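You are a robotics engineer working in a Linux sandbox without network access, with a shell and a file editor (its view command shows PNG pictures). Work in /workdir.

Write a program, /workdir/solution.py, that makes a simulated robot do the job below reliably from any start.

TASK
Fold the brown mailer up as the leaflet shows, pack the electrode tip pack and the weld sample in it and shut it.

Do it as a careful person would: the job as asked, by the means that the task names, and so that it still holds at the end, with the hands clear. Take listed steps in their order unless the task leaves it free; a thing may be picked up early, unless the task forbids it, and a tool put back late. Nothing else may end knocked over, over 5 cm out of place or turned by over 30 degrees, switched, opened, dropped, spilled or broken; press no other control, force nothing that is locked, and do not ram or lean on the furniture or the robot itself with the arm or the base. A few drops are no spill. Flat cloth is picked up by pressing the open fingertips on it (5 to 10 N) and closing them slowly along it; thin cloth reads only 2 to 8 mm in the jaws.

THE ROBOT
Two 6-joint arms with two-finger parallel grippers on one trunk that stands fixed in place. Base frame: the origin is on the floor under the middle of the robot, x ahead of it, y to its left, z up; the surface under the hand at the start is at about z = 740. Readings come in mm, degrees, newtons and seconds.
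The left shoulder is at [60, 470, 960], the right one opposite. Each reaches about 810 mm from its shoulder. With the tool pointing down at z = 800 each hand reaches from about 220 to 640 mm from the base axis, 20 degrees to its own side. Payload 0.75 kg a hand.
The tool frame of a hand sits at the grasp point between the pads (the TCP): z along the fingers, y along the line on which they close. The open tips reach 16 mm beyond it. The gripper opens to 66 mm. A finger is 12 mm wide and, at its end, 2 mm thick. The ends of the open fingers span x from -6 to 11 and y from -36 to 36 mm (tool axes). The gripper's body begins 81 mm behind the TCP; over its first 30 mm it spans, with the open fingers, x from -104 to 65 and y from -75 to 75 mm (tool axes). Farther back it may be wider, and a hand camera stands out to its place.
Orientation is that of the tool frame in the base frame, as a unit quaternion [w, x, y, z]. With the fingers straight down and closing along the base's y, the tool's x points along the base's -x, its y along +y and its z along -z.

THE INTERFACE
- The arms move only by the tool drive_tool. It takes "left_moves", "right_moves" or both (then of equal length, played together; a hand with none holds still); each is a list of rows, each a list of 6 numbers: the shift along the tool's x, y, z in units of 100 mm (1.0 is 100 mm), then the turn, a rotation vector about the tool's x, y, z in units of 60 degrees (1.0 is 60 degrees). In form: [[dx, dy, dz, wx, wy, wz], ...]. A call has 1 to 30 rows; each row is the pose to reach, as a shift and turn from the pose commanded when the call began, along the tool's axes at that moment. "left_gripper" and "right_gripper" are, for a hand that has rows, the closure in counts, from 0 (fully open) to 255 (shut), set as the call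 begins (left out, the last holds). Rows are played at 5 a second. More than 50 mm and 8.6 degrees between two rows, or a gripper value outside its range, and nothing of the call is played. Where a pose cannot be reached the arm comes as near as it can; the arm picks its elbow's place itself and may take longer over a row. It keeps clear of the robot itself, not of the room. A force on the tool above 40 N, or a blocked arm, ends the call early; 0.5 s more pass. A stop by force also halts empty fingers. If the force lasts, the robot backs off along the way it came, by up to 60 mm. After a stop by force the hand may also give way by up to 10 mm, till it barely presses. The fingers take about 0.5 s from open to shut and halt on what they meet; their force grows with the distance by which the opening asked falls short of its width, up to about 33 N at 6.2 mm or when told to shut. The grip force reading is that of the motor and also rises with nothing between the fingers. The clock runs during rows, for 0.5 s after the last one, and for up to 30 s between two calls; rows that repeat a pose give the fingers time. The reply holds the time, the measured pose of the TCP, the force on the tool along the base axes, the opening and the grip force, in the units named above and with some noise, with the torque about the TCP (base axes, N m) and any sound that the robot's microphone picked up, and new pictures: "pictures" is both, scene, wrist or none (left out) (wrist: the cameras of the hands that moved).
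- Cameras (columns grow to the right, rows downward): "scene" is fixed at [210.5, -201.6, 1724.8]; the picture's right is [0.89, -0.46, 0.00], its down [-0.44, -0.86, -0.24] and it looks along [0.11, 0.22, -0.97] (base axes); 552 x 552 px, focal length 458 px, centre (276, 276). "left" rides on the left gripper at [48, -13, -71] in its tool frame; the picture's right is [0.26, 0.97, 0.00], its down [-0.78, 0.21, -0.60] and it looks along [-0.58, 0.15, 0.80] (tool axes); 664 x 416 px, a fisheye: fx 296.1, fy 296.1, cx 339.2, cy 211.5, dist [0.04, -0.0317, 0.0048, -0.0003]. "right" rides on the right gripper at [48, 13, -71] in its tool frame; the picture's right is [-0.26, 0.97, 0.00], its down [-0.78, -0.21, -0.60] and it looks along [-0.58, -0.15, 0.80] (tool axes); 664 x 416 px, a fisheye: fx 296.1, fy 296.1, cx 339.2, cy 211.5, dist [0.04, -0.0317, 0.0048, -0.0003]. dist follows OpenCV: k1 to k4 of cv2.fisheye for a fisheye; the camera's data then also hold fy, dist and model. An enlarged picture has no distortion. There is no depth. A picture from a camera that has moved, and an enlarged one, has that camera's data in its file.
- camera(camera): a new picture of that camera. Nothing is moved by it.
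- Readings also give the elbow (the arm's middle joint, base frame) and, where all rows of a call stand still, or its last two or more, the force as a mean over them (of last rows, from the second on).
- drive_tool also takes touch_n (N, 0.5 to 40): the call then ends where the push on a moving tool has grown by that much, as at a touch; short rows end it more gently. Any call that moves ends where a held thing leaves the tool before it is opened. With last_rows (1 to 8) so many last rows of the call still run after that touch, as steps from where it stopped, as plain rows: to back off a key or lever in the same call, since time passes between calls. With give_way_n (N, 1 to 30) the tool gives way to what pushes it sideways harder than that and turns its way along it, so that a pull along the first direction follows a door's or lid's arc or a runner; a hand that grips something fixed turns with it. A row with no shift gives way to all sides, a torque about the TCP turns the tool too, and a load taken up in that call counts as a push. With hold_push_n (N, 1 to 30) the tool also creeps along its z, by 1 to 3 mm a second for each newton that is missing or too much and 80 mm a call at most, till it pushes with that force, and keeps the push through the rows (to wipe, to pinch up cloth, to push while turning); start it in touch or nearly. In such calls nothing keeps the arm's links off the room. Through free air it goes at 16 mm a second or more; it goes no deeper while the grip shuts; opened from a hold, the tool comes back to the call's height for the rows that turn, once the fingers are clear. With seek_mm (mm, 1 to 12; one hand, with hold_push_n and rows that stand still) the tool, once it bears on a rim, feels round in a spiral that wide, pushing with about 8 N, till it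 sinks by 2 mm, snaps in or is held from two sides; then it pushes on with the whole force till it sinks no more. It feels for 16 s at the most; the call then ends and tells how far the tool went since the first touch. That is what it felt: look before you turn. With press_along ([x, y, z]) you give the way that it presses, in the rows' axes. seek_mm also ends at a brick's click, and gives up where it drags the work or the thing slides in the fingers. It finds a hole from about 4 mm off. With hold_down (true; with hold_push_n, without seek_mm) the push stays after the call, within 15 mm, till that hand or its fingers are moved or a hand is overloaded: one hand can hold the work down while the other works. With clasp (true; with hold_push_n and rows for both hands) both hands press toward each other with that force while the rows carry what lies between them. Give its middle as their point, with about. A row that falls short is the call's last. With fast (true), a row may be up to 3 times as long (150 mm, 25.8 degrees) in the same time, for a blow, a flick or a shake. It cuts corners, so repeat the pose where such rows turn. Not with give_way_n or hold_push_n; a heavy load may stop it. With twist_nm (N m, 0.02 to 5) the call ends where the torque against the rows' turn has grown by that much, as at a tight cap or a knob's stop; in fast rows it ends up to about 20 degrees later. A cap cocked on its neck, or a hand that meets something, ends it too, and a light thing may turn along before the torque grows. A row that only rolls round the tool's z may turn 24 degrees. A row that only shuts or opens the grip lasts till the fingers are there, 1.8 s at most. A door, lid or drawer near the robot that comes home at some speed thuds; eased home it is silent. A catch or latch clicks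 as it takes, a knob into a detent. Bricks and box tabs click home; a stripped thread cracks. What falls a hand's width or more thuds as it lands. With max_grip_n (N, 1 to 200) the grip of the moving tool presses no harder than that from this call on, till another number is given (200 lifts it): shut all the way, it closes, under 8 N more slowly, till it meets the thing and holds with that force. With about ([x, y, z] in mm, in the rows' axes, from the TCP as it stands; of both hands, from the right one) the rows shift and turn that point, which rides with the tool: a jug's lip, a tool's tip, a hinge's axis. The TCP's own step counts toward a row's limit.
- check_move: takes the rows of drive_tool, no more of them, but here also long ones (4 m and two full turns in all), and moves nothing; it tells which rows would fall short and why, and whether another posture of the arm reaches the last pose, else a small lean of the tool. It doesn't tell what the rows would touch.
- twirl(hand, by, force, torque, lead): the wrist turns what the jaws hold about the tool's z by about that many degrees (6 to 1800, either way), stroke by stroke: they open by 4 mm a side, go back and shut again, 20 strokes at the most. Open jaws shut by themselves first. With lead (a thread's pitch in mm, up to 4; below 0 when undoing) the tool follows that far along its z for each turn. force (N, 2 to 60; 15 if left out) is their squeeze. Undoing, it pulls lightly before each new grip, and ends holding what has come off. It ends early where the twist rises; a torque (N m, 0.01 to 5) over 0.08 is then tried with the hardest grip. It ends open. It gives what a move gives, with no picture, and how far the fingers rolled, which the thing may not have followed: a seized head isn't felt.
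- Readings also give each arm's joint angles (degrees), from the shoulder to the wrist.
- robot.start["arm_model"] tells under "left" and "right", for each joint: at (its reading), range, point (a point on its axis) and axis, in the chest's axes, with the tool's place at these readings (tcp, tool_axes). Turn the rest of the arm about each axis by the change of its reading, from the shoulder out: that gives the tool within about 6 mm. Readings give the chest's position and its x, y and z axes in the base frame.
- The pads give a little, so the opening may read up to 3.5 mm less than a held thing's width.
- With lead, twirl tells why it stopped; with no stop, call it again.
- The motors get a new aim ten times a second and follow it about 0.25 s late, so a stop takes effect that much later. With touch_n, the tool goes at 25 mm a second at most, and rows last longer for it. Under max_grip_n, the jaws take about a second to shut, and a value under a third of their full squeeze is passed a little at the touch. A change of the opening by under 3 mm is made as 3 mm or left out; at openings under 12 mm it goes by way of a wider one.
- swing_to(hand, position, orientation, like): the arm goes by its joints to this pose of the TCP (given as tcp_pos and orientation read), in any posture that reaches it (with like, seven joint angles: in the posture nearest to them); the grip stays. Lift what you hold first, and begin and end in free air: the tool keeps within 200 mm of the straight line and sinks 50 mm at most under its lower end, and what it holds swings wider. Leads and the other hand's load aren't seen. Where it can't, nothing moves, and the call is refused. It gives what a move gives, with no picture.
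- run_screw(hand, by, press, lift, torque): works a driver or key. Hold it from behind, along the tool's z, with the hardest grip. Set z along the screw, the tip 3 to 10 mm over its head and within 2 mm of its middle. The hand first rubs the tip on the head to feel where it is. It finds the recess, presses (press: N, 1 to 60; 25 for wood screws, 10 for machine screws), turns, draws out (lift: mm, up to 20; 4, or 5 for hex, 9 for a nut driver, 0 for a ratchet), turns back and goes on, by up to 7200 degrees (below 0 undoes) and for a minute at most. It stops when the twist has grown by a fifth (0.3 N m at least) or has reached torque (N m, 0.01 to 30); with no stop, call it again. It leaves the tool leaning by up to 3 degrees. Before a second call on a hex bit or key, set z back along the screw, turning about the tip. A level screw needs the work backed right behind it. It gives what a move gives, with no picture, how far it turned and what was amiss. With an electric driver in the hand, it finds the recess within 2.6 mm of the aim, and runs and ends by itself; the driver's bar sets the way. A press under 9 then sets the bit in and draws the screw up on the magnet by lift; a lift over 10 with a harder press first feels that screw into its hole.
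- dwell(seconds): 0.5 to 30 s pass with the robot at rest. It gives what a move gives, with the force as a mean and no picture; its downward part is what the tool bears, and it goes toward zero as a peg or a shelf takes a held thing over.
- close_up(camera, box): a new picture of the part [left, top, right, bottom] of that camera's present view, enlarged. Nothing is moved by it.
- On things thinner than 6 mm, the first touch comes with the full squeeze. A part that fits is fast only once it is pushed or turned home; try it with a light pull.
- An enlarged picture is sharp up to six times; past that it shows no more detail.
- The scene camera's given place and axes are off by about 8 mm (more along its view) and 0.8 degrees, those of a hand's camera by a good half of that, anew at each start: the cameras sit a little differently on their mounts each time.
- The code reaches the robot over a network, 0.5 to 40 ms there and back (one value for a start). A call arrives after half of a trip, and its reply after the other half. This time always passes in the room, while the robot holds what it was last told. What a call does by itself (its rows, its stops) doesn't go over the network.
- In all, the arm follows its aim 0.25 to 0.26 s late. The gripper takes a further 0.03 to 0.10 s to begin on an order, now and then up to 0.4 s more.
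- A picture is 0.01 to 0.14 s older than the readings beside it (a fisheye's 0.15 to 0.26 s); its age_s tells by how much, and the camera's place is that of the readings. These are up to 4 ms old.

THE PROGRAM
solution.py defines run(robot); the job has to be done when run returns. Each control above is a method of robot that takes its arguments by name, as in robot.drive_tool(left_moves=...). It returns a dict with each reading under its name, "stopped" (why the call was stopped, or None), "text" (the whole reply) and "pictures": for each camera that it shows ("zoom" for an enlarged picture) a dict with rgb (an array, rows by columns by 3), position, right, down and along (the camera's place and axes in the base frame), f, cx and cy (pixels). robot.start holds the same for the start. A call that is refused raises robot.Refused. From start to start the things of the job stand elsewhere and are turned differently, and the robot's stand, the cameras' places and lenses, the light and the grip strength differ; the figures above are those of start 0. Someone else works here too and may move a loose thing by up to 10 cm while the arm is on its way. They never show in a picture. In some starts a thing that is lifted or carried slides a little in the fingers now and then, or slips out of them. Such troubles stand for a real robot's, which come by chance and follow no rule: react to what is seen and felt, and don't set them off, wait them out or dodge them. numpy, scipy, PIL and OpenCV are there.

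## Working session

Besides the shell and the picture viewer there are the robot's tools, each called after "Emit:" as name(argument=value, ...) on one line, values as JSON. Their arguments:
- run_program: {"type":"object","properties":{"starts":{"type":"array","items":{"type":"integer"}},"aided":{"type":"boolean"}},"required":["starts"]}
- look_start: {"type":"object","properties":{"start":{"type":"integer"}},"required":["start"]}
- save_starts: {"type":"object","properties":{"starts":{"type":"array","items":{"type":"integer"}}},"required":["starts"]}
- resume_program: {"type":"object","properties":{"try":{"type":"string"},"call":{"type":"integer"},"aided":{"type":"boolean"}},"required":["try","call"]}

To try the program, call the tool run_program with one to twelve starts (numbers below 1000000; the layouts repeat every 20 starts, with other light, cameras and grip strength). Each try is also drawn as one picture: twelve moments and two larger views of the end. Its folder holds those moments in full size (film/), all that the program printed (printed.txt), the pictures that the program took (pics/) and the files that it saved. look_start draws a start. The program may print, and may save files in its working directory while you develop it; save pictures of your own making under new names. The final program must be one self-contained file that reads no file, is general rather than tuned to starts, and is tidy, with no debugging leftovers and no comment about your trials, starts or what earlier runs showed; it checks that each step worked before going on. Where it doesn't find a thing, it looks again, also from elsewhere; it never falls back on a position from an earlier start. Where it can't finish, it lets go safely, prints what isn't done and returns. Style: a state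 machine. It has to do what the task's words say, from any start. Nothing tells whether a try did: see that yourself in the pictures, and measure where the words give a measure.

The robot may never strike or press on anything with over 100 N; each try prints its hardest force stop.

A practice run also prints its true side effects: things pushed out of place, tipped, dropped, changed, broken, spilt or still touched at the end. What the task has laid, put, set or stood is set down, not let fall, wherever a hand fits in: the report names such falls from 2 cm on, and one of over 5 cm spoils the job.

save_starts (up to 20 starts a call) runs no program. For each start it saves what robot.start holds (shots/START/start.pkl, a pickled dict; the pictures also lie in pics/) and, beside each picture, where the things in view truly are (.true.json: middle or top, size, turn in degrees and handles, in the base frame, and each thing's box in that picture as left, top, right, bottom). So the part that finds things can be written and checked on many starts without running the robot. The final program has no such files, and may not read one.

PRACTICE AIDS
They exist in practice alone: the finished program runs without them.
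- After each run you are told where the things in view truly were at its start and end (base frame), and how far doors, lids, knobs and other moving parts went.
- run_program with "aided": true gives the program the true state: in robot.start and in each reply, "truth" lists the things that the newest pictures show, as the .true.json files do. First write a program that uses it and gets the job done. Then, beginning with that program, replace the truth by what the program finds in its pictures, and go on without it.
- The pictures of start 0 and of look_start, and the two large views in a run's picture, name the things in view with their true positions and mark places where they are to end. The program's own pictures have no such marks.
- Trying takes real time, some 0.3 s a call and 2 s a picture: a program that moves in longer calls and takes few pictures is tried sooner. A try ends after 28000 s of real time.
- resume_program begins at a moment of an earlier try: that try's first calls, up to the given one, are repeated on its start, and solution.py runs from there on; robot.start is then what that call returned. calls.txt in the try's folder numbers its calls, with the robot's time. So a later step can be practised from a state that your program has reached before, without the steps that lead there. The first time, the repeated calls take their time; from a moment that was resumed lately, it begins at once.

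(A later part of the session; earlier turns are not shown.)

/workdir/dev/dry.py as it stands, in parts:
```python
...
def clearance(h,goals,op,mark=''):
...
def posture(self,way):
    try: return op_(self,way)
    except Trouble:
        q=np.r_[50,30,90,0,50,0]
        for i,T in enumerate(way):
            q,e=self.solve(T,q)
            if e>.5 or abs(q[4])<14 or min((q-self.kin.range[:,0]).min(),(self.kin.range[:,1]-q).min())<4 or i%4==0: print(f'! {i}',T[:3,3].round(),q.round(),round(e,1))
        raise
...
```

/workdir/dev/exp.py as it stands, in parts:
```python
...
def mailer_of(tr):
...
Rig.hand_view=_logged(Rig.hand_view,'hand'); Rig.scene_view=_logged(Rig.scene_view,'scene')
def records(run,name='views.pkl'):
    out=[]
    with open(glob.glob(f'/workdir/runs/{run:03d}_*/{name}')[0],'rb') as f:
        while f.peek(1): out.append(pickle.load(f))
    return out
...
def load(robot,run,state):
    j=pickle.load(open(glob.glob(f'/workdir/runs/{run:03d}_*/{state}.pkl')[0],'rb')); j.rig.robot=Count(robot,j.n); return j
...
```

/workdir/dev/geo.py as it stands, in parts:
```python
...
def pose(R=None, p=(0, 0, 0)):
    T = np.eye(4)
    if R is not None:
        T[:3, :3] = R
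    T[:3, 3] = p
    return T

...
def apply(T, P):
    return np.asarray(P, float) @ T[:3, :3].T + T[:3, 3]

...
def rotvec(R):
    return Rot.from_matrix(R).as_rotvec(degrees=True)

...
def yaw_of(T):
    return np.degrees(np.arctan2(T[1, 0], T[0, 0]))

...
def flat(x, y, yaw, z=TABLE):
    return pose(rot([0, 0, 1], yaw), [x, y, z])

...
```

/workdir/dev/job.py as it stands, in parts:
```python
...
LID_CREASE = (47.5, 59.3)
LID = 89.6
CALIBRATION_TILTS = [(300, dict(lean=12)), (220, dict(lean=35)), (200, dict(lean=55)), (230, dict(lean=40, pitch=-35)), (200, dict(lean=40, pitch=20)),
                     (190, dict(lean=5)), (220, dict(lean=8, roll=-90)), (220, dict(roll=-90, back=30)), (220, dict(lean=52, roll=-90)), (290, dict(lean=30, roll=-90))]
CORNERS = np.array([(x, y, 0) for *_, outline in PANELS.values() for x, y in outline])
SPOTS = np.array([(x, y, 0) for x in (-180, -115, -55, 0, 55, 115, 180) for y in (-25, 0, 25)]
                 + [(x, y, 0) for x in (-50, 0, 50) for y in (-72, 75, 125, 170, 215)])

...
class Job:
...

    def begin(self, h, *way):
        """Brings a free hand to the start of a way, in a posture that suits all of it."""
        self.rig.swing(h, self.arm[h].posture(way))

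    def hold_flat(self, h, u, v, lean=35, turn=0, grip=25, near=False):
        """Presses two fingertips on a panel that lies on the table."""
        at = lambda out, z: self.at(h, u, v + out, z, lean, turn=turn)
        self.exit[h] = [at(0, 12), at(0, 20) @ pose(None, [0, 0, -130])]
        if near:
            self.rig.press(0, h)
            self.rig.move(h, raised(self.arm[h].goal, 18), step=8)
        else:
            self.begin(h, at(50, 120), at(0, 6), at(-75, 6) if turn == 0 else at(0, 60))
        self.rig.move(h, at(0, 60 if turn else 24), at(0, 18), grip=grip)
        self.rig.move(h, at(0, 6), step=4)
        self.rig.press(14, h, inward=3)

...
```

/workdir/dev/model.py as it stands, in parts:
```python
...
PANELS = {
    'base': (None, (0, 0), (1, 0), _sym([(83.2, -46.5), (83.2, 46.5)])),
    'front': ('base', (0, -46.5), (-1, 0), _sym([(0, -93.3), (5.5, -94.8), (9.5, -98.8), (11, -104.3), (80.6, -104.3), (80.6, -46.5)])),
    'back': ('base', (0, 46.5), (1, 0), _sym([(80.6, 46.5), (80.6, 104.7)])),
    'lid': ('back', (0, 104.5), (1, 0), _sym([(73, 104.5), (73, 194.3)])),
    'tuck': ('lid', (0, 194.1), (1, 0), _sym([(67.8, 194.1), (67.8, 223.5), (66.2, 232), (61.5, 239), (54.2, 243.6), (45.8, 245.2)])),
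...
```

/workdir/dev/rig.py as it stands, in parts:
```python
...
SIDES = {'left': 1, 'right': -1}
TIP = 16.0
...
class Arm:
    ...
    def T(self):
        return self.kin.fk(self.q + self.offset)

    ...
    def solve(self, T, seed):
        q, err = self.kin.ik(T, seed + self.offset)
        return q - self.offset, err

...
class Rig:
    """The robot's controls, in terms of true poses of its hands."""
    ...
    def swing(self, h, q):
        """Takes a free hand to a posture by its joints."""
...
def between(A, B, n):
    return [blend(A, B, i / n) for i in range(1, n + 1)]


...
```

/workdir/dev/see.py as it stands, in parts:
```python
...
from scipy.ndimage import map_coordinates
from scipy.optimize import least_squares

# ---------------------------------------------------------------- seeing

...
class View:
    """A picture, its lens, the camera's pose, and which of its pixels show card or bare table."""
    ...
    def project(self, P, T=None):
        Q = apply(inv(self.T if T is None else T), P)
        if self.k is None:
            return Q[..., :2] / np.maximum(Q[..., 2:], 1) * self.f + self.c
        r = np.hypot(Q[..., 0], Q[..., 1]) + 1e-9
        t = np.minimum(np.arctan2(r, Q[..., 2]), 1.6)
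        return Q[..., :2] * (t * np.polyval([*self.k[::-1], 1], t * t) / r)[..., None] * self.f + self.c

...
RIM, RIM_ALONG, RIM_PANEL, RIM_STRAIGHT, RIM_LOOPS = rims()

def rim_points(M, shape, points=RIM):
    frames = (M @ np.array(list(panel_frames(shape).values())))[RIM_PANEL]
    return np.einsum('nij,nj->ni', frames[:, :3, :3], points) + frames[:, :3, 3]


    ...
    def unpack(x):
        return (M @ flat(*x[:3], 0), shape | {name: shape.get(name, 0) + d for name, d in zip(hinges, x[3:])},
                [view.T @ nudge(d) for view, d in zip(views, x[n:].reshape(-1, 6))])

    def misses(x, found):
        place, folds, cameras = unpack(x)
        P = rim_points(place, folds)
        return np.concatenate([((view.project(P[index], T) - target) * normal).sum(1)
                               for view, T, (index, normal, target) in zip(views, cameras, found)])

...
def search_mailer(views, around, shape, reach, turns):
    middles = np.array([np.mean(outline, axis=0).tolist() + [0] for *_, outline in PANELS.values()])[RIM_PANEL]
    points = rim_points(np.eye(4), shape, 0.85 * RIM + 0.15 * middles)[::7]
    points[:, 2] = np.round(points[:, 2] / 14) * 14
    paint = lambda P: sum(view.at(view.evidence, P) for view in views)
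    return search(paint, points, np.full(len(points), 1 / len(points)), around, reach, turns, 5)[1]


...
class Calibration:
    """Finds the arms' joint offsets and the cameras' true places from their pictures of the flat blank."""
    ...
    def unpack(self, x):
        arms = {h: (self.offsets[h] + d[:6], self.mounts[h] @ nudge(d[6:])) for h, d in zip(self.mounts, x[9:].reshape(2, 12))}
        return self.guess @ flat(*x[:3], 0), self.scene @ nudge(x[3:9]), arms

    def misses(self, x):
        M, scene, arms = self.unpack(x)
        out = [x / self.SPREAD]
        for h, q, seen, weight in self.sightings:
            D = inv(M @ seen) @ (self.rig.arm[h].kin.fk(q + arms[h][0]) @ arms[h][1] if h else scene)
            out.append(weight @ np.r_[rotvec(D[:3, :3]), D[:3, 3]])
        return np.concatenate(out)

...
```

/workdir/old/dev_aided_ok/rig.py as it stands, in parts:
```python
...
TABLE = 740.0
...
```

```bash
cd /workdir; python3 - <<'E'
s=open('dev/job.py').read()
old=s[s.index("    def begin(self, h, *way):"):s.index("    def hold_flat(")]
new='''    def clearance(self, h, postures):
        """How near a hand comes to the mailer, to things on the table and to the robot's plate as it swings through postures."""
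        arm = self.arm[h]
        hull = HAND + np.outer(np.sign(HAND[:, 1]) * (HAND[:, 2] > -60), [0, arm.opening / 2, 0])
        path = [q for a, b in zip(postures, postures[1:]) for q in np.linspace(a, b, int(np.abs(a - b).max() / 3) + 2)]
        P = np.vstack([apply(arm.kin.fk(q + arm.offset), hull) for q in path])
        room = min(P[:, 2].min() - TABLE - 16, np.hypot(np.maximum(P[:, 0] - PLATE[0], 0), np.maximum(P[:, 2] - PLATE[1], 0)).min())
        if self.M is None:
            return room
        card = np.vstack([rim_points(self.M, self.shape, shrunk(by))[::2] for by in (0, 0.35, 0.7)])
        return min(room, cKDTree(card).query(P)[0].min())

    def begin(self, h, *way):
        """Brings a free hand to the start of a way, in a posture that suits all of it, and lifts it over what lies between."""
        arm = self.arm[h]
        q = arm.posture(way)
        above = lambda T, seed, by: arm.solve(pose(None, [0, SIDES[h] * by / 2, by]) @ T, seed)[0]
        routes = [[q]]
        for by in (50, 100):
            first, last = above(arm.goal, arm.goal_q, by), above(way[0], q, by)
            routes += [[last, q], [first, q], [first, last, q]]
        enough = min(25, *(self.clearance(h, [end, end]) - 2 for end in (arm.goal_q, q)))
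        for step in max(routes, key=lambda route: min(enough, self.clearance(h, [arm.goal_q, *route]))):
            self.rig.swing(h, step)

'''
s=s.replace(old,new)
s=s.replace("LID = 89.6\n","""LID = 89.6
PLATE = (185.0, 825.0)
HAND = np.array([(x, side * y, TIP - behind) for side in (1, -1) for x, y, behind in (
    (0, 2, 0), (-15, 12, 25), (15, 12, 25), (-24, 23, 50), (22, 23, 50), (-24, 76, 90), (16, 76, 90), (-24, 38, 90),
    (62, 22, 88), (-100, 24, 110), (-118, 24, 137))])
""")
open('dev/job.py','w').write(s)
s=open('dev/see.py').read()
s=s.replace("""    middles = np.array([np.mean(outline, axis=0).tolist() + [0] for *_, outline in PANELS.values()])[RIM_PANEL]
    points = rim_points(np.eye(4), shape, 0.85 * RIM + 0.15 * middles)[::7]""","""    points = rim_points(np.eye(4), shape, shrunk(0.15))[::7]""")
s=s.replace("def rim_points(",'''def shrunk(by):
    """The rim points, drawn in toward the middles of their panels."""
    middles = np.array([[*np.mean(outline, axis=0), 0] for *_, outline in PANELS.values()])
    return RIM + by * (middles[RIM_PANEL] - RIM)


def rim_points(''')
s=s.replace("from scipy.optimize import least_squares\n","from scipy.optimize import least_squares\nfrom scipy.spatial import cKDTree\n")
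open('dev/see.py','w').write(s)
E
for n in 1 17; do python3 dev/dry.py $n 2>&1| tail -8; done
```

```text
(no output)
```

Emit:
run_program(starts=[7,12,17], aided=true)

```text
start 7: the program ran to its end; ended at 77 s after 69 calls; force stops 0; side effects: none; picture: runs/045_start7/film.png
truly, at the start (base frame, mm): brown mailer middle [368.0, -54.0, 741.0], turned -72.0 degrees; electrode tip pack middle [318.0, -338.0, 748.0], turned 52.0 degrees; brown mailer inside top [372.0, -53.0, 743.0], turned -72.0 degrees; weld sample middle [415.0, 208.0, 748.0], turned -59.0 degrees; brown mailer left back ear middle [407.0, 64.0, 741.0], turned to 0.0 degrees (shut 90.0, open 0.0); brown mailer right outer wall middle [403.0, -161.0, 741.0], turned to -0.0 degrees (shut 90.0, open 0.0); brown mailer right wall top middle [413.0, -192.0, 741.0], turned to -0.0 degrees (shut 90.0, open 0.0); brown mailer right front ear middle [329.0, -172.0, 741.0], turned to -0.0 degrees (shut 90.0, open 0.0); brown mailer left inner wall middle [313.0, 114.0, 741.0], turned to -0.0 degrees (shut 90.0, open 0.0); brown mailer left wall top middle [323.0, 84.0, 741.0], turned to -0.0 degrees (shut 90.0, open 0.0); brown mailer right inner wall middle [423.0, -221.0, 741.0], turned to -0.0 degrees (shut 90.0, open 0.0); brown mailer left outer wall middle [333.0, 53.0, 741.0], turned to -0.0 degrees (shut 90.0, open 0.0); brown mailer left lid wing middle [480.0, 81.0, 741.0], turned to 0.0 degrees (shut 90.0, open 0.0); brown mailer right back ear middle [469.0, -126.0, 741.0], turned to 0.0 degrees (shut 90.0, open 0.0); brown mailer front wall middle [296.0, -77.0, 741.0], turned to 0.0 degrees (shut 90.0, open 0.0); brown mailer back wall middle [440.0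, -30.0, 741.0], turned to -0.0 degrees (shut 90.0, open 0.0)
truly, at the end (base frame, mm): brown mailer middle [368.0, -54.0, 741.0], turned -72.0 degrees; electrode tip pack middle [318.0, -338.0, 748.0], turned 52.0 degrees; brown mailer inside top [372.0, -53.0, 743.0], turned -72.0 degrees; weld sample middle [415.0, 208.0, 748.0], turned -59.0 degrees; brown mailer right inner wall middle [423.0, -221.0, 741.0], turned to -0.0 degrees (shut 90.0, open 0.0); brown mailer right wall top middle [413.0, -192.0, 741.0], turned to -0.0 degrees (shut 90.0, open 0.0); brown mailer right front ear middle [329.0, -172.0, 741.0], turned to -0.0 degrees (shut 90.0, open 0.0); brown mailer right outer wall middle [403.0, -161.0, 741.0], turned to -0.0 degrees (shut 90.0, open 0.0); brown mailer left inner wall middle [313.0, 114.0, 741.0], turned to -0.0 degrees (shut 90.0, open 0.0); brown mailer right back ear middle [469.0, -126.0, 741.0], turned to 0.0 degrees (shut 90.0, open 0.0); brown mailer left wall top middle [323.0, 84.0, 741.0], turned to -0.0 degrees (shut 90.0, open 0.0); brown mailer front wall middle [296.0, -77.0, 741.0], turned to 0.0 degrees (shut 90.0, open 0.0); brown mailer left back ear middle [407.0, 64.0, 741.0], turned to 0.0 degrees (shut 90.0, open 0.0); brown mailer left outer wall middle [333.0, 53.0, 741.0], turned to -0.0 degrees (shut 90.0, open 0.0); brown mailer left lid wing middle [480.0, 81.0, 741.0], turned to 0.0 degrees (shut 90.0, open 0.0); brown mailer right lid wing middle [539.0, -96.0, 741.0], turned to 0.0 degrees (shut 90.0, open 0.0)
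truly, parts that move: brown mailer left back ear turns from 90 (shut) to 0 (open) degrees: 0 at the start, 0 to 0 on the way, 0 at the end; brown mailer right outer wall turns from 90 (shut) to 0 (open) degrees: -0 at the start, -0 to -0 on the way, -0 at the end; brown mailer right wall top turns from 90 (shut) to 0 (open) degrees: -0 at the start, -0 to -0 on the way, -0 at the end; brown mailer right front ear turns from 90 (shut) to 0 (open) degrees: -0 at the start, -0 to -0 on the way, -0 at the end; brown mailer left inner wall turns from 90 (shut) to 0 (open) degrees: -0 at the start, -0 to -0 on the way, -0 at the end; brown mailer left wall top turns from 90 (shut) to 0 (open) degrees: -0 at the start, -0 to -0 on the way, -0 at the end; brown mailer right inner wall turns from 90 (shut) to 0 (open) degrees: -0 at the start, -0 to -0 on the way, -0 at the end; brown mailer left outer wall turns from 90 (shut) to 0 (open) degrees: -0 at the start, -0 to -0 on the way, -0 at the end
M err (np.float64(6.500297166610432), np.float64(0.35076352420775736)) [ 0.7  0.1  0.  -1.2 -2.7 -2.8] [-0.3  0.4 -0.6 -0.1 -0.2 -2.6]

start 12: the program ran to its end; ended at 76 s after 69 calls; force stops 0; side effects: none; picture: runs/045_start12/film.png
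truly, at the start (base frame, mm): brown mailer middle [414.0, -108.0, 741.0], turned -29.0 degrees; electrode tip pack middle [336.0, -269.0, 748.0], turned 140.0 degrees; brown mailer inside top [416.0, -105.0, 743.0], turned -29.0 degrees; weld sample middle [519.0, 236.0, 748.0], turned 34.0 degrees; brown mailer right front ear middle [466.0, -221.0, 741.0], turned to -0.0 degrees (shut 90.0, open 0.0); brown mailer front wall middle [378.0, -174.0, 741.0], turned to 0.0 degrees (shut 90.0, open 0.0); brown mailer left lid wing middle [405.0, 67.0, 741.0], turned to 0.0 degrees (shut 90.0, open 0.0); brown mailer left back ear middle [363.0, 5.0, 741.0], turned to 0.0 degrees (shut 90.0, open 0.0); brown mailer right outer wall middle [513.0, -163.0, 741.0], turned to -0.0 degrees (shut 90.0, open 0.0); brown mailer left inner wall middle [260.0, -23.0, 741.0], turned to -0.0 degrees (shut 90.0, open 0.0); brown mailer left wall top middle [288.0, -38.0, 741.0], turned to -0.0 degrees (shut 90.0, open 0.0); brown mailer left outer wall middle [316.0, -54.0, 741.0], turned to -0.0 degrees (shut 90.0, open 0.0); brown mailer right wall top middle [541.0, -178.0, 741.0], turned to -0.0 degrees (shut 90.0, open 0.0); brown mailer left front ear middle [291.0, -124.0, 741.0], turned to -0.0 degrees (shut 90.0, open 0.0); brown mailer lid middle [487.0, 23.0, 741.0], turned to -0.0 degrees (shut 90.0, open 0.0); brown mailer right inner wall middle [569.0, -194.0, 741.0], turned to -0.0 degrees (shut 90.0, open 0.0)
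truly, at the end (base frame, mm): brown mailer middle [414.0, -108.0, 741.0], turned -29.0 degrees; electrode tip pack middle [336.0, -269.0, 748.0], turned 140.0 degrees; brown mailer inside top [416.0, -105.0, 743.0], turned -29.0 degrees; weld sample middle [519.0, 236.0, 748.0], turned 34.0 degrees; brown mailer front wall middle [378.0, -174.0, 741.0], turned to 0.0 degrees (shut 90.0, open 0.0); brown mailer right front ear middle [466.0, -221.0, 741.0], turned to -0.0 degrees (shut 90.0, open 0.0); brown mailer left front ear middle [291.0, -124.0, 741.0], turned to -0.0 degrees (shut 90.0, open 0.0); brown mailer right outer wall middle [513.0, -163.0, 741.0], turned to -0.0 degrees (shut 90.0, open 0.0); brown mailer right wall top middle [541.0, -178.0, 741.0], turned to -0.0 degrees (shut 90.0, open 0.0); brown mailer right inner wall middle [569.0, -194.0, 741.0], turned to -0.0 degrees (shut 90.0, open 0.0); brown mailer left lid wing middle [405.0, 67.0, 741.0], turned to 0.0 degrees (shut 90.0, open 0.0); brown mailer left outer wall middle [316.0, -54.0, 741.0], turned to -0.0 degrees (shut 90.0, open 0.0); brown mailer left wall top middle [288.0, -38.0, 741.0], turned to -0.0 degrees (shut 90.0, open 0.0); brown mailer tuck flap middle [521.0, 84.0, 741.0], turned to -0.0 degrees (shut 90.0, open 0.0); brown mailer right back ear middle [538.0, -92.0, 741.0], turned to 0.0 degrees (shut 90.0, open 0.0); brown mailer back wall middle [451.0, -42.0, 741.0], turned to -0.0 degrees (shut 90.0, open 0.0)
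truly, parts that move: brown mailer right front ear turns from 90 (shut) to 0 (open) degrees: -0 at the start, -0 to -0 on the way, -0 at the end; brown mailer front wall turns from 90 (shut) to 0 (open) degrees: 0 at the start, 0 to 0 on the way, 0 at the end; brown mailer left lid wing turns from 90 (shut) to 0 (open) degrees: 0 at the start, 0 to 0 on the way, 0 at the end; brown mailer left back ear turns from 90 (shut) to 0 (open) degrees: 0 at the start, 0 to 0 on the way, 0 at the end; brown mailer right outer wall turns from 90 (shut) to 0 (open) degrees: -0 at the start, -0 to -0 on the way, -0 at the end; brown mailer left inner wall turns from 90 (shut) to 0 (open) degrees: -0 at the start, -0 to -0 on the way, -0 at the end; brown mailer left wall top turns from 90 (shut) to 0 (open) degrees: -0 at the start, -0 to -0 on the way, -0 at the end; brown mailer left outer wall turns from 90 (shut) to 0 (open) degrees: -0 at the start, -0 to -0 on the way, -0 at the end
M err (np.float64(6.48269140986042), np.float64(0.036187459679425334)) [-0.8  0.  -0.3  2.1 -1.2 -1.3] [ 0.2  0.4 -0.3 -0.7 -1.1 -1.6]

start 17: the program ran to its end; ended at 79 s after 69 calls; force stops 0; side effects: none; picture: runs/045_start17/film.png
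truly, at the start (base frame, mm): brown mailer middle [346.0, -14.0, 741.0], turned 38.0 degrees; electrode tip pack middle [290.0, -347.0, 748.0], turned 172.0 degrees; brown mailer inside top [344.0, -11.0, 743.0], turned 38.0 degrees; weld sample middle [359.0, 239.0, 748.0], turned -53.0 degrees; brown mailer left front ear middle [314.0, -134.0, 741.0], turned to -0.0 degrees (shut 90.0, open 0.0); brown mailer left outer wall middle [258.0, -83.0, 741.0], turned to -0.0 degrees (shut 90.0, open 0.0); brown mailer front wall middle [393.0, -73.0, 741.0], turned to 0.0 degrees (shut 90.0, open 0.0); brown mailer lid middle [254.0, 104.0, 741.0], turned to -0.0 degrees (shut 90.0, open 0.0); brown mailer left wall top middle [233.0, -103.0, 741.0], turned to -0.0 degrees (shut 90.0, open 0.0); brown mailer back wall middle [300.0, 46.0, 741.0], turned to -0.0 degrees (shut 90.0, open 0.0); brown mailer left inner wall middle [208.0, -123.0, 741.0], turned to -0.0 degrees (shut 90.0, open 0.0); brown mailer right lid wing middle [327.0, 161.0, 741.0], turned to 0.0 degrees (shut 90.0, open 0.0); brown mailer tuck flap middle [211.0, 159.0, 741.0], turned to -0.0 degrees (shut 90.0, open 0.0); brown mailer left lid wing middle [181.0, 46.0, 741.0], turned to 0.0 degrees (shut 90.0, open 0.0); brown mailer right back ear middle [379.0, 106.0, 741.0], turned to 0.0 degrees (shut 90.0, open 0.0); brown mailer left back ear middle [222.0, -18.0, 741.0], turned to 0.0 degrees (shut 90.0, open 0.0)
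truly, at the end (base frame, mm): brown mailer middle [346.0, -14.0, 741.0], turned 38.0 degrees; electrode tip pack middle [290.0, -347.0, 748.0], turned 172.0 degrees; brown mailer inside top [344.0, -11.0, 743.0], turned 38.0 degrees; weld sample middle [359.0, 239.0, 748.0], turned -53.0 degrees; brown mailer right lid wing middle [327.0, 161.0, 741.0], turned to 0.0 degrees (shut 90.0, open 0.0); brown mailer left front ear middle [314.0, -134.0, 741.0], turned to -0.0 degrees (shut 90.0, open 0.0); brown mailer tuck flap middle [211.0, 159.0, 741.0], turned to -0.0 degrees (shut 90.0, open 0.0); brown mailer right back ear middle [379.0, 106.0, 741.0], turned to 0.0 degrees (shut 90.0, open 0.0); brown mailer lid middle [254.0, 104.0, 741.0], turned to -0.0 degrees (shut 90.0, open 0.0); brown mailer left inner wall middle [208.0, -123.0, 741.0], turned to -0.0 degrees (shut 90.0, open 0.0); brown mailer left wall top middle [233.0, -103.0, 741.0], turned to -0.0 degrees (shut 90.0, open 0.0); brown mailer front wall middle [393.0, -73.0, 741.0], turned to 0.0 degrees (shut 90.0, open 0.0); brown mailer left outer wall middle [258.0, -83.0, 741.0], turned to -0.0 degrees (shut 90.0, open 0.0); brown mailer right inner wall middle [485.0, 95.0, 741.0], turned to -0.0 degrees (shut 90.0, open 0.0); brown mailer right wall top middle [460.0, 76.0, 741.0], turned to -0.0 degrees (shut 90.0, open 0.0); brown mailer back wall middle [300.0, 46.0, 741.0], turned to -0.0 degrees (shut 90.0, open 0.0)
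truly, parts that move: brown mailer left front ear turns from 90 (shut) to 0 (open) degrees: -0 at the start, -0 to -0 on the way, -0 at the end; brown mailer left outer wall turns from 90 (shut) to 0 (open) degrees: -0 at the start, -0 to -0 on the way, -0 at the end; brown mailer front wall turns from 90 (shut) to 0 (open) degrees: 0 at the start, 0 to 0 on the way, 0 at the end; brown mailer lid turns from 90 (shut) to 0 (open) degrees: -0 at the start, -0 to -0 on the way, -0 at the end; brown mailer left wall top turns from 90 (shut) to 0 (open) degrees: -0 at the start, -0 to -0 on the way, -0 at the end; brown mailer back wall turns from 90 (shut) to 0 (open) degrees: -0 at the start, -0 to -0 on the way, -0 at the end; brown mailer left inner wall turns from 90 (shut) to 0 (open) degrees: -0 at the start, -0 to -0 on the way, -0 at the end; brown mailer right lid wing turns from 90 (shut) to 0 (open) degrees: 0 at the start, 0 to 0 on the way, 0 at the end
M err (np.float64(4.533169680040157), np.float64(0.5123507280078905)) [ 1.5  0.4  0.1 -3.3 -2.6  1.7] [-0.6  0.4 -0.7 -0.1  1.3 -4.9]
```

```bash
cd /workdir; for d in runs/045_*; do stat -c '%y %n' $d/start.pkl $d/views.pkl | cut -c12-19,36-; done
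python3 - <<'E'
e=open('/workdir/dev/exp.py').read()
e=e.replace("""def records(run,name='views.pkl'):
    out=[]
    with open(glob.glob(f'/workdir/runs/{run:03d}_*/{name}')[0],'rb') as f:""","""def folder(run,start='*'): return glob.glob(f'/workdir/runs/{run:03d}_start{start}')[0]
def records(run,start='*',name='views.pkl'):
    out=[]
    with open(folder(run,start)+'/'+name,'rb') as f:""")
open('/workdir/dev/exp.py','w').write(e)
E
cat > /tmp/c1.py <<'E'
import sys; sys.path.insert(0,'/workdir/dev')
from exp import *
data={}
for n in (7,12,17):
    st=pickle.load(open(folder(45,n)+'/start.pkl','rb')); R=records(45,n); Mt=mailer_of(R[0]['truth'])
    class Rb: start=st
    rig=Rig(Rb); M=search_mailer([View(R[0]['pic'],rig.scene,SCENE_SLACK)],flat(380,0,0),{},300,range(0,360,6)); c=Calibration(rig,M)
    for r in R[1:]:
        h=r['h']
        if h: a=rig.arm[h]; a.q=r['q']; v=View(r['pic'],a.T@a.mount,HAND_SLACK)
        else: v=View(r['pic'],rig.scene,SCENE_SLACK)
        c.add(v,h)
    print(n,'M err',(c.M[:3,3]-Mt[:3,3]),round(yaw_of(c.M)-yaw_of(Mt),2),'scene',c.x[3:9],'mounts',c.x[15:21],c.x[27:33])
    data[n]=(st,Mt,c.sightings,R)
    M,scene,arms=c.unpack(c.x)
    if n==7:
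      for h,q,seen,w in c.sightings[1:]:
        A=rig.arm[h].kin.fk(q+arms[h][0]); B=M@seen@inv(arms[h][1]); B2=Mt@seen@inv(arms[h][1])
        print(h[0],q.round().astype(int),'tip res',apply(A,[0,0,16])-apply(B,[0,0,16]),rotvec(A[:3,:3]@B[:3,:3].T),'vs truth',apply(A,[0,0,16])-apply(B2,[0,0,16]))
pickle.dump(data,open('/tmp/cal.pkl','wb'))
E
python3 /tmp/c1.py
```

```text
21:47:49 runs/045_start12/start.pkl
21:50:12 runs/045_start12/views.pkl
21:47:49 runs/045_start17/start.pkl
21:50:15 runs/045_start17/views.pkl
21:47:49 runs/045_start7/start.pkl
21:50:15 runs/045_start7/views.pkl
7 M err [ 6.2 -2.1  0. ] -0.35 scene [-0.8 -0.1  0.4  0.8 -7.7 -1. ] mounts [-0.  -0.2  0.  -5.2 -1.4 -4.8] [-0.5  0.3  0.1 -2.7 -1.1  0.8]
l [ 46  35  60   8  76 -45] tip res [ 0.1 -0.3  0.7] [0.2 0.  0. ] vs truth [ 6.8 -2.7  0.7]
l [ 38  35  89  43  44 -78] tip res [-0.1 -0.   0.2] [ 0.1 -0.  -0. ] vs truth [ 6.8 -2.5  0.2]
l [  32   39   99   87   46 -125] tip res [-0.   0.6  0.1] [ 0.  -0.1  0.1] vs truth [ 6.8 -1.9  0.1]
l [ 27  62  48  52  85 -60] tip res [ 0.4 -0.   0.3] [-0.1 -0.  -0.1] vs truth [ 7.3 -2.7  0.3]
l [  45   31  107   86   18 -129] tip res [ 0.1 -0.4  0.1] [ 0.1  0.  -0.1] vs truth [ 6.9 -2.7  0.1]
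l [ 51  64  24   5  91 -36] tip res [ 0.3 -0.1 -0.1] [-0.   0.2 -0. ] vs truth [ 6.7 -2.6 -0.1]
l [51 47 55  6 75 53] tip res [-0.5  0.3 -0.8] [-0.1 -0.2 -0. ] vs truth [ 6.1 -1.9 -0.8]
l [ 70  42  74 -32  62  89] tip res [ 0.1  0.3 -0.8] [ 0.  -0.   0.1] vs truth [ 6.5 -1.6 -0.8]
l [ 33  34 107  87  44 -36] tip res [0.1 0.  0.4] [ 0.1 -0.1  0.1] vs truth [ 7.1 -2.2  0.4]
l [41 21 98 33 48 25] tip res [-0.2 -0.3  0.3] [0.1 0.  0.1] vs truth [ 6.8 -2.4  0.3]
r [ 40  25  77  10  70 -52] tip res [-0.4  1.2  1.1] [-0.6  0.1 -0.1] vs truth [ 5.4 -1.2  1.1]
r [ 33  27 100  46  43 -87] tip res [-0.2  0.   0.7] [-0.2 -0.1 -0.2] vs truth [ 5.6 -2.3  0.7]
r [  26   35  108   85   48 -132] tip res [0.5 0.2 0.2] [-0.1 -0.1 -0.1] vs truth [ 6.3 -2.2  0.2]
r [ 22  54  64  50  82 -70] tip res [0.5 0.  0.6] [-0.1  0.1 -0. ] vs truth [ 6.2 -2.7  0.6]
r [  39   25  119   99   20 -149] tip res [ 0.2 -0.3 -0.3] [-0.1 -0.1 -0.1] vs truth [ 6.1 -2.5 -0.3]
r [ 49  43  63   4  70 -40] tip res [-0.   0.  -0.2] [-0.3  0.1 -0.1] vs truth [ 6.2 -2.3 -0.2]
r [49 36 73  6 66 48] tip res [-0.5  0.4 -0.6] [-0.1 -0.2 -0.1] vs truth [ 5.6 -1.8 -0.6]
r [ 69  31  92 -36  52  92] tip res [-0.3 -0.4 -1.3] [-0.2 -0.2  0.1] vs truth [ 6.  -2.3 -1.3]
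r [ 26  29 116  84  46 -41] tip res [0.6 0.1 0.6] [ 0.1 -0.1 -0.2] vs truth [ 6.3 -2.1  0.6]
r [ 35  14 107  34  47  17] tip res [-0.3  0.6  0.4] [-0.  -0.1 -0. ] vs truth [ 5.3 -1.5  0.4]
12 M err [ 6.4 -0.9  0. ] 0.04 scene [  0.4  -0.8   0.3 -16.  -12.6  -9.2] mounts [-0.1  0.   0.1  1.7  0.4 -2.5] [ 0.  -0.1 -0.1 -2.6 -4.5  8.9]
17 M err [ 3.8 -2.5  0. ] -0.63 scene [  0.7  -0.9   0.9   2.2  -7.7 -12.4] mounts [-0.1 -0.2 -0.2  1.3 -3.  -3.1] [-0.3 -0.1 -0.3  3.   1.2  0.1]
```

```bash
cd /workdir; cat > /tmp/c2.py <<'E'
import sys; sys.path.insert(0,'/workdir/dev')
from exp import *
data=pickle.load(open('/tmp/cal.pkl','rb')); rows=[]
for n,(st,Mt,S,R) in data.items():
    class Rb: start=st
    rig=Rig(Rb); nom={h:a.mount for h,a in rig.arm.items()}; c=Calibration(rig,Mt); c.sightings=S
    x=least_squares(c.misses,c.x,x_scale=c.SPREAD,loss='soft_l1',f_scale=2).x; M,scene,arms=c.unpack(x)
    J=np.column_stack([(c.misses(x+1e-3*e)-c.misses(x))/1e-3 for e in np.eye(len(x))]); sd=np.sqrt(np.diag(np.linalg.inv(J.T@J)))
    print(n,'sd M',sd[:3],'left',sd[9:21],'chi',(c.misses(x)[len(x):]**2).mean().round(2),st['chest position'])
    row=[]
    for h in SIDES:
        im=np.median([r['pic']['rgb'] for r in R if r['h']==h],axis=0)[...,::-1]; im=(255*(im/255)**.6).astype('u1')
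        pic=[r['pic'] for r in R if r['h']==h][0]
        for s in (-1,1):
            u=View(pic,nom[h],0).project(np.array([0,33*s,16.])); x0,y0=(u-[35,25]).astype(int); crop=cv2.resize(im[y0:y0+60,x0:x0+70],None,fx=5,fy=5,interpolation=cv2.INTER_CUBIC)
            for T,col in ((nom[h],(0,0,255)),(arms[h][1],(0,255,0))):
                for xx in (-6,0,6):
                    p=(View(pic,T,0).project(np.array([xx,33*s,16.]))-[x0,y0]+.5)*5; cv2.circle(crop,tuple(p.astype(int).tolist()),3,col,-1)
            row.append(crop)
    rows.append(np.hstack(row))
cv2.imwrite('view/a.png',np.vstack(rows))
E
python3 /tmp/c2.py
```

```text
7 sd M [0.9 1.  0.1] left [0.1 0.2 0.2 0.1 0.1 0.5 0.1 0.3 0.4 0.7 0.7 0.7] chi 0.17 [0.1, -0.0, 960.0]
12 sd M [1.  1.1 0.1] left [0.1 0.2 0.2 0.1 0.1 0.5 0.1 0.3 0.4 0.6 0.7 0.7] chi 0.12 [0.1, -0.1, 960.0]
17 sd M [1.1 1.1 0.2] left [0.1 0.2 0.2 0.1 0.1 0.5 0.1 0.3 0.4 0.7 0.7 0.8] chi 0.32 [-0.1, 0.1, 960.0]
```

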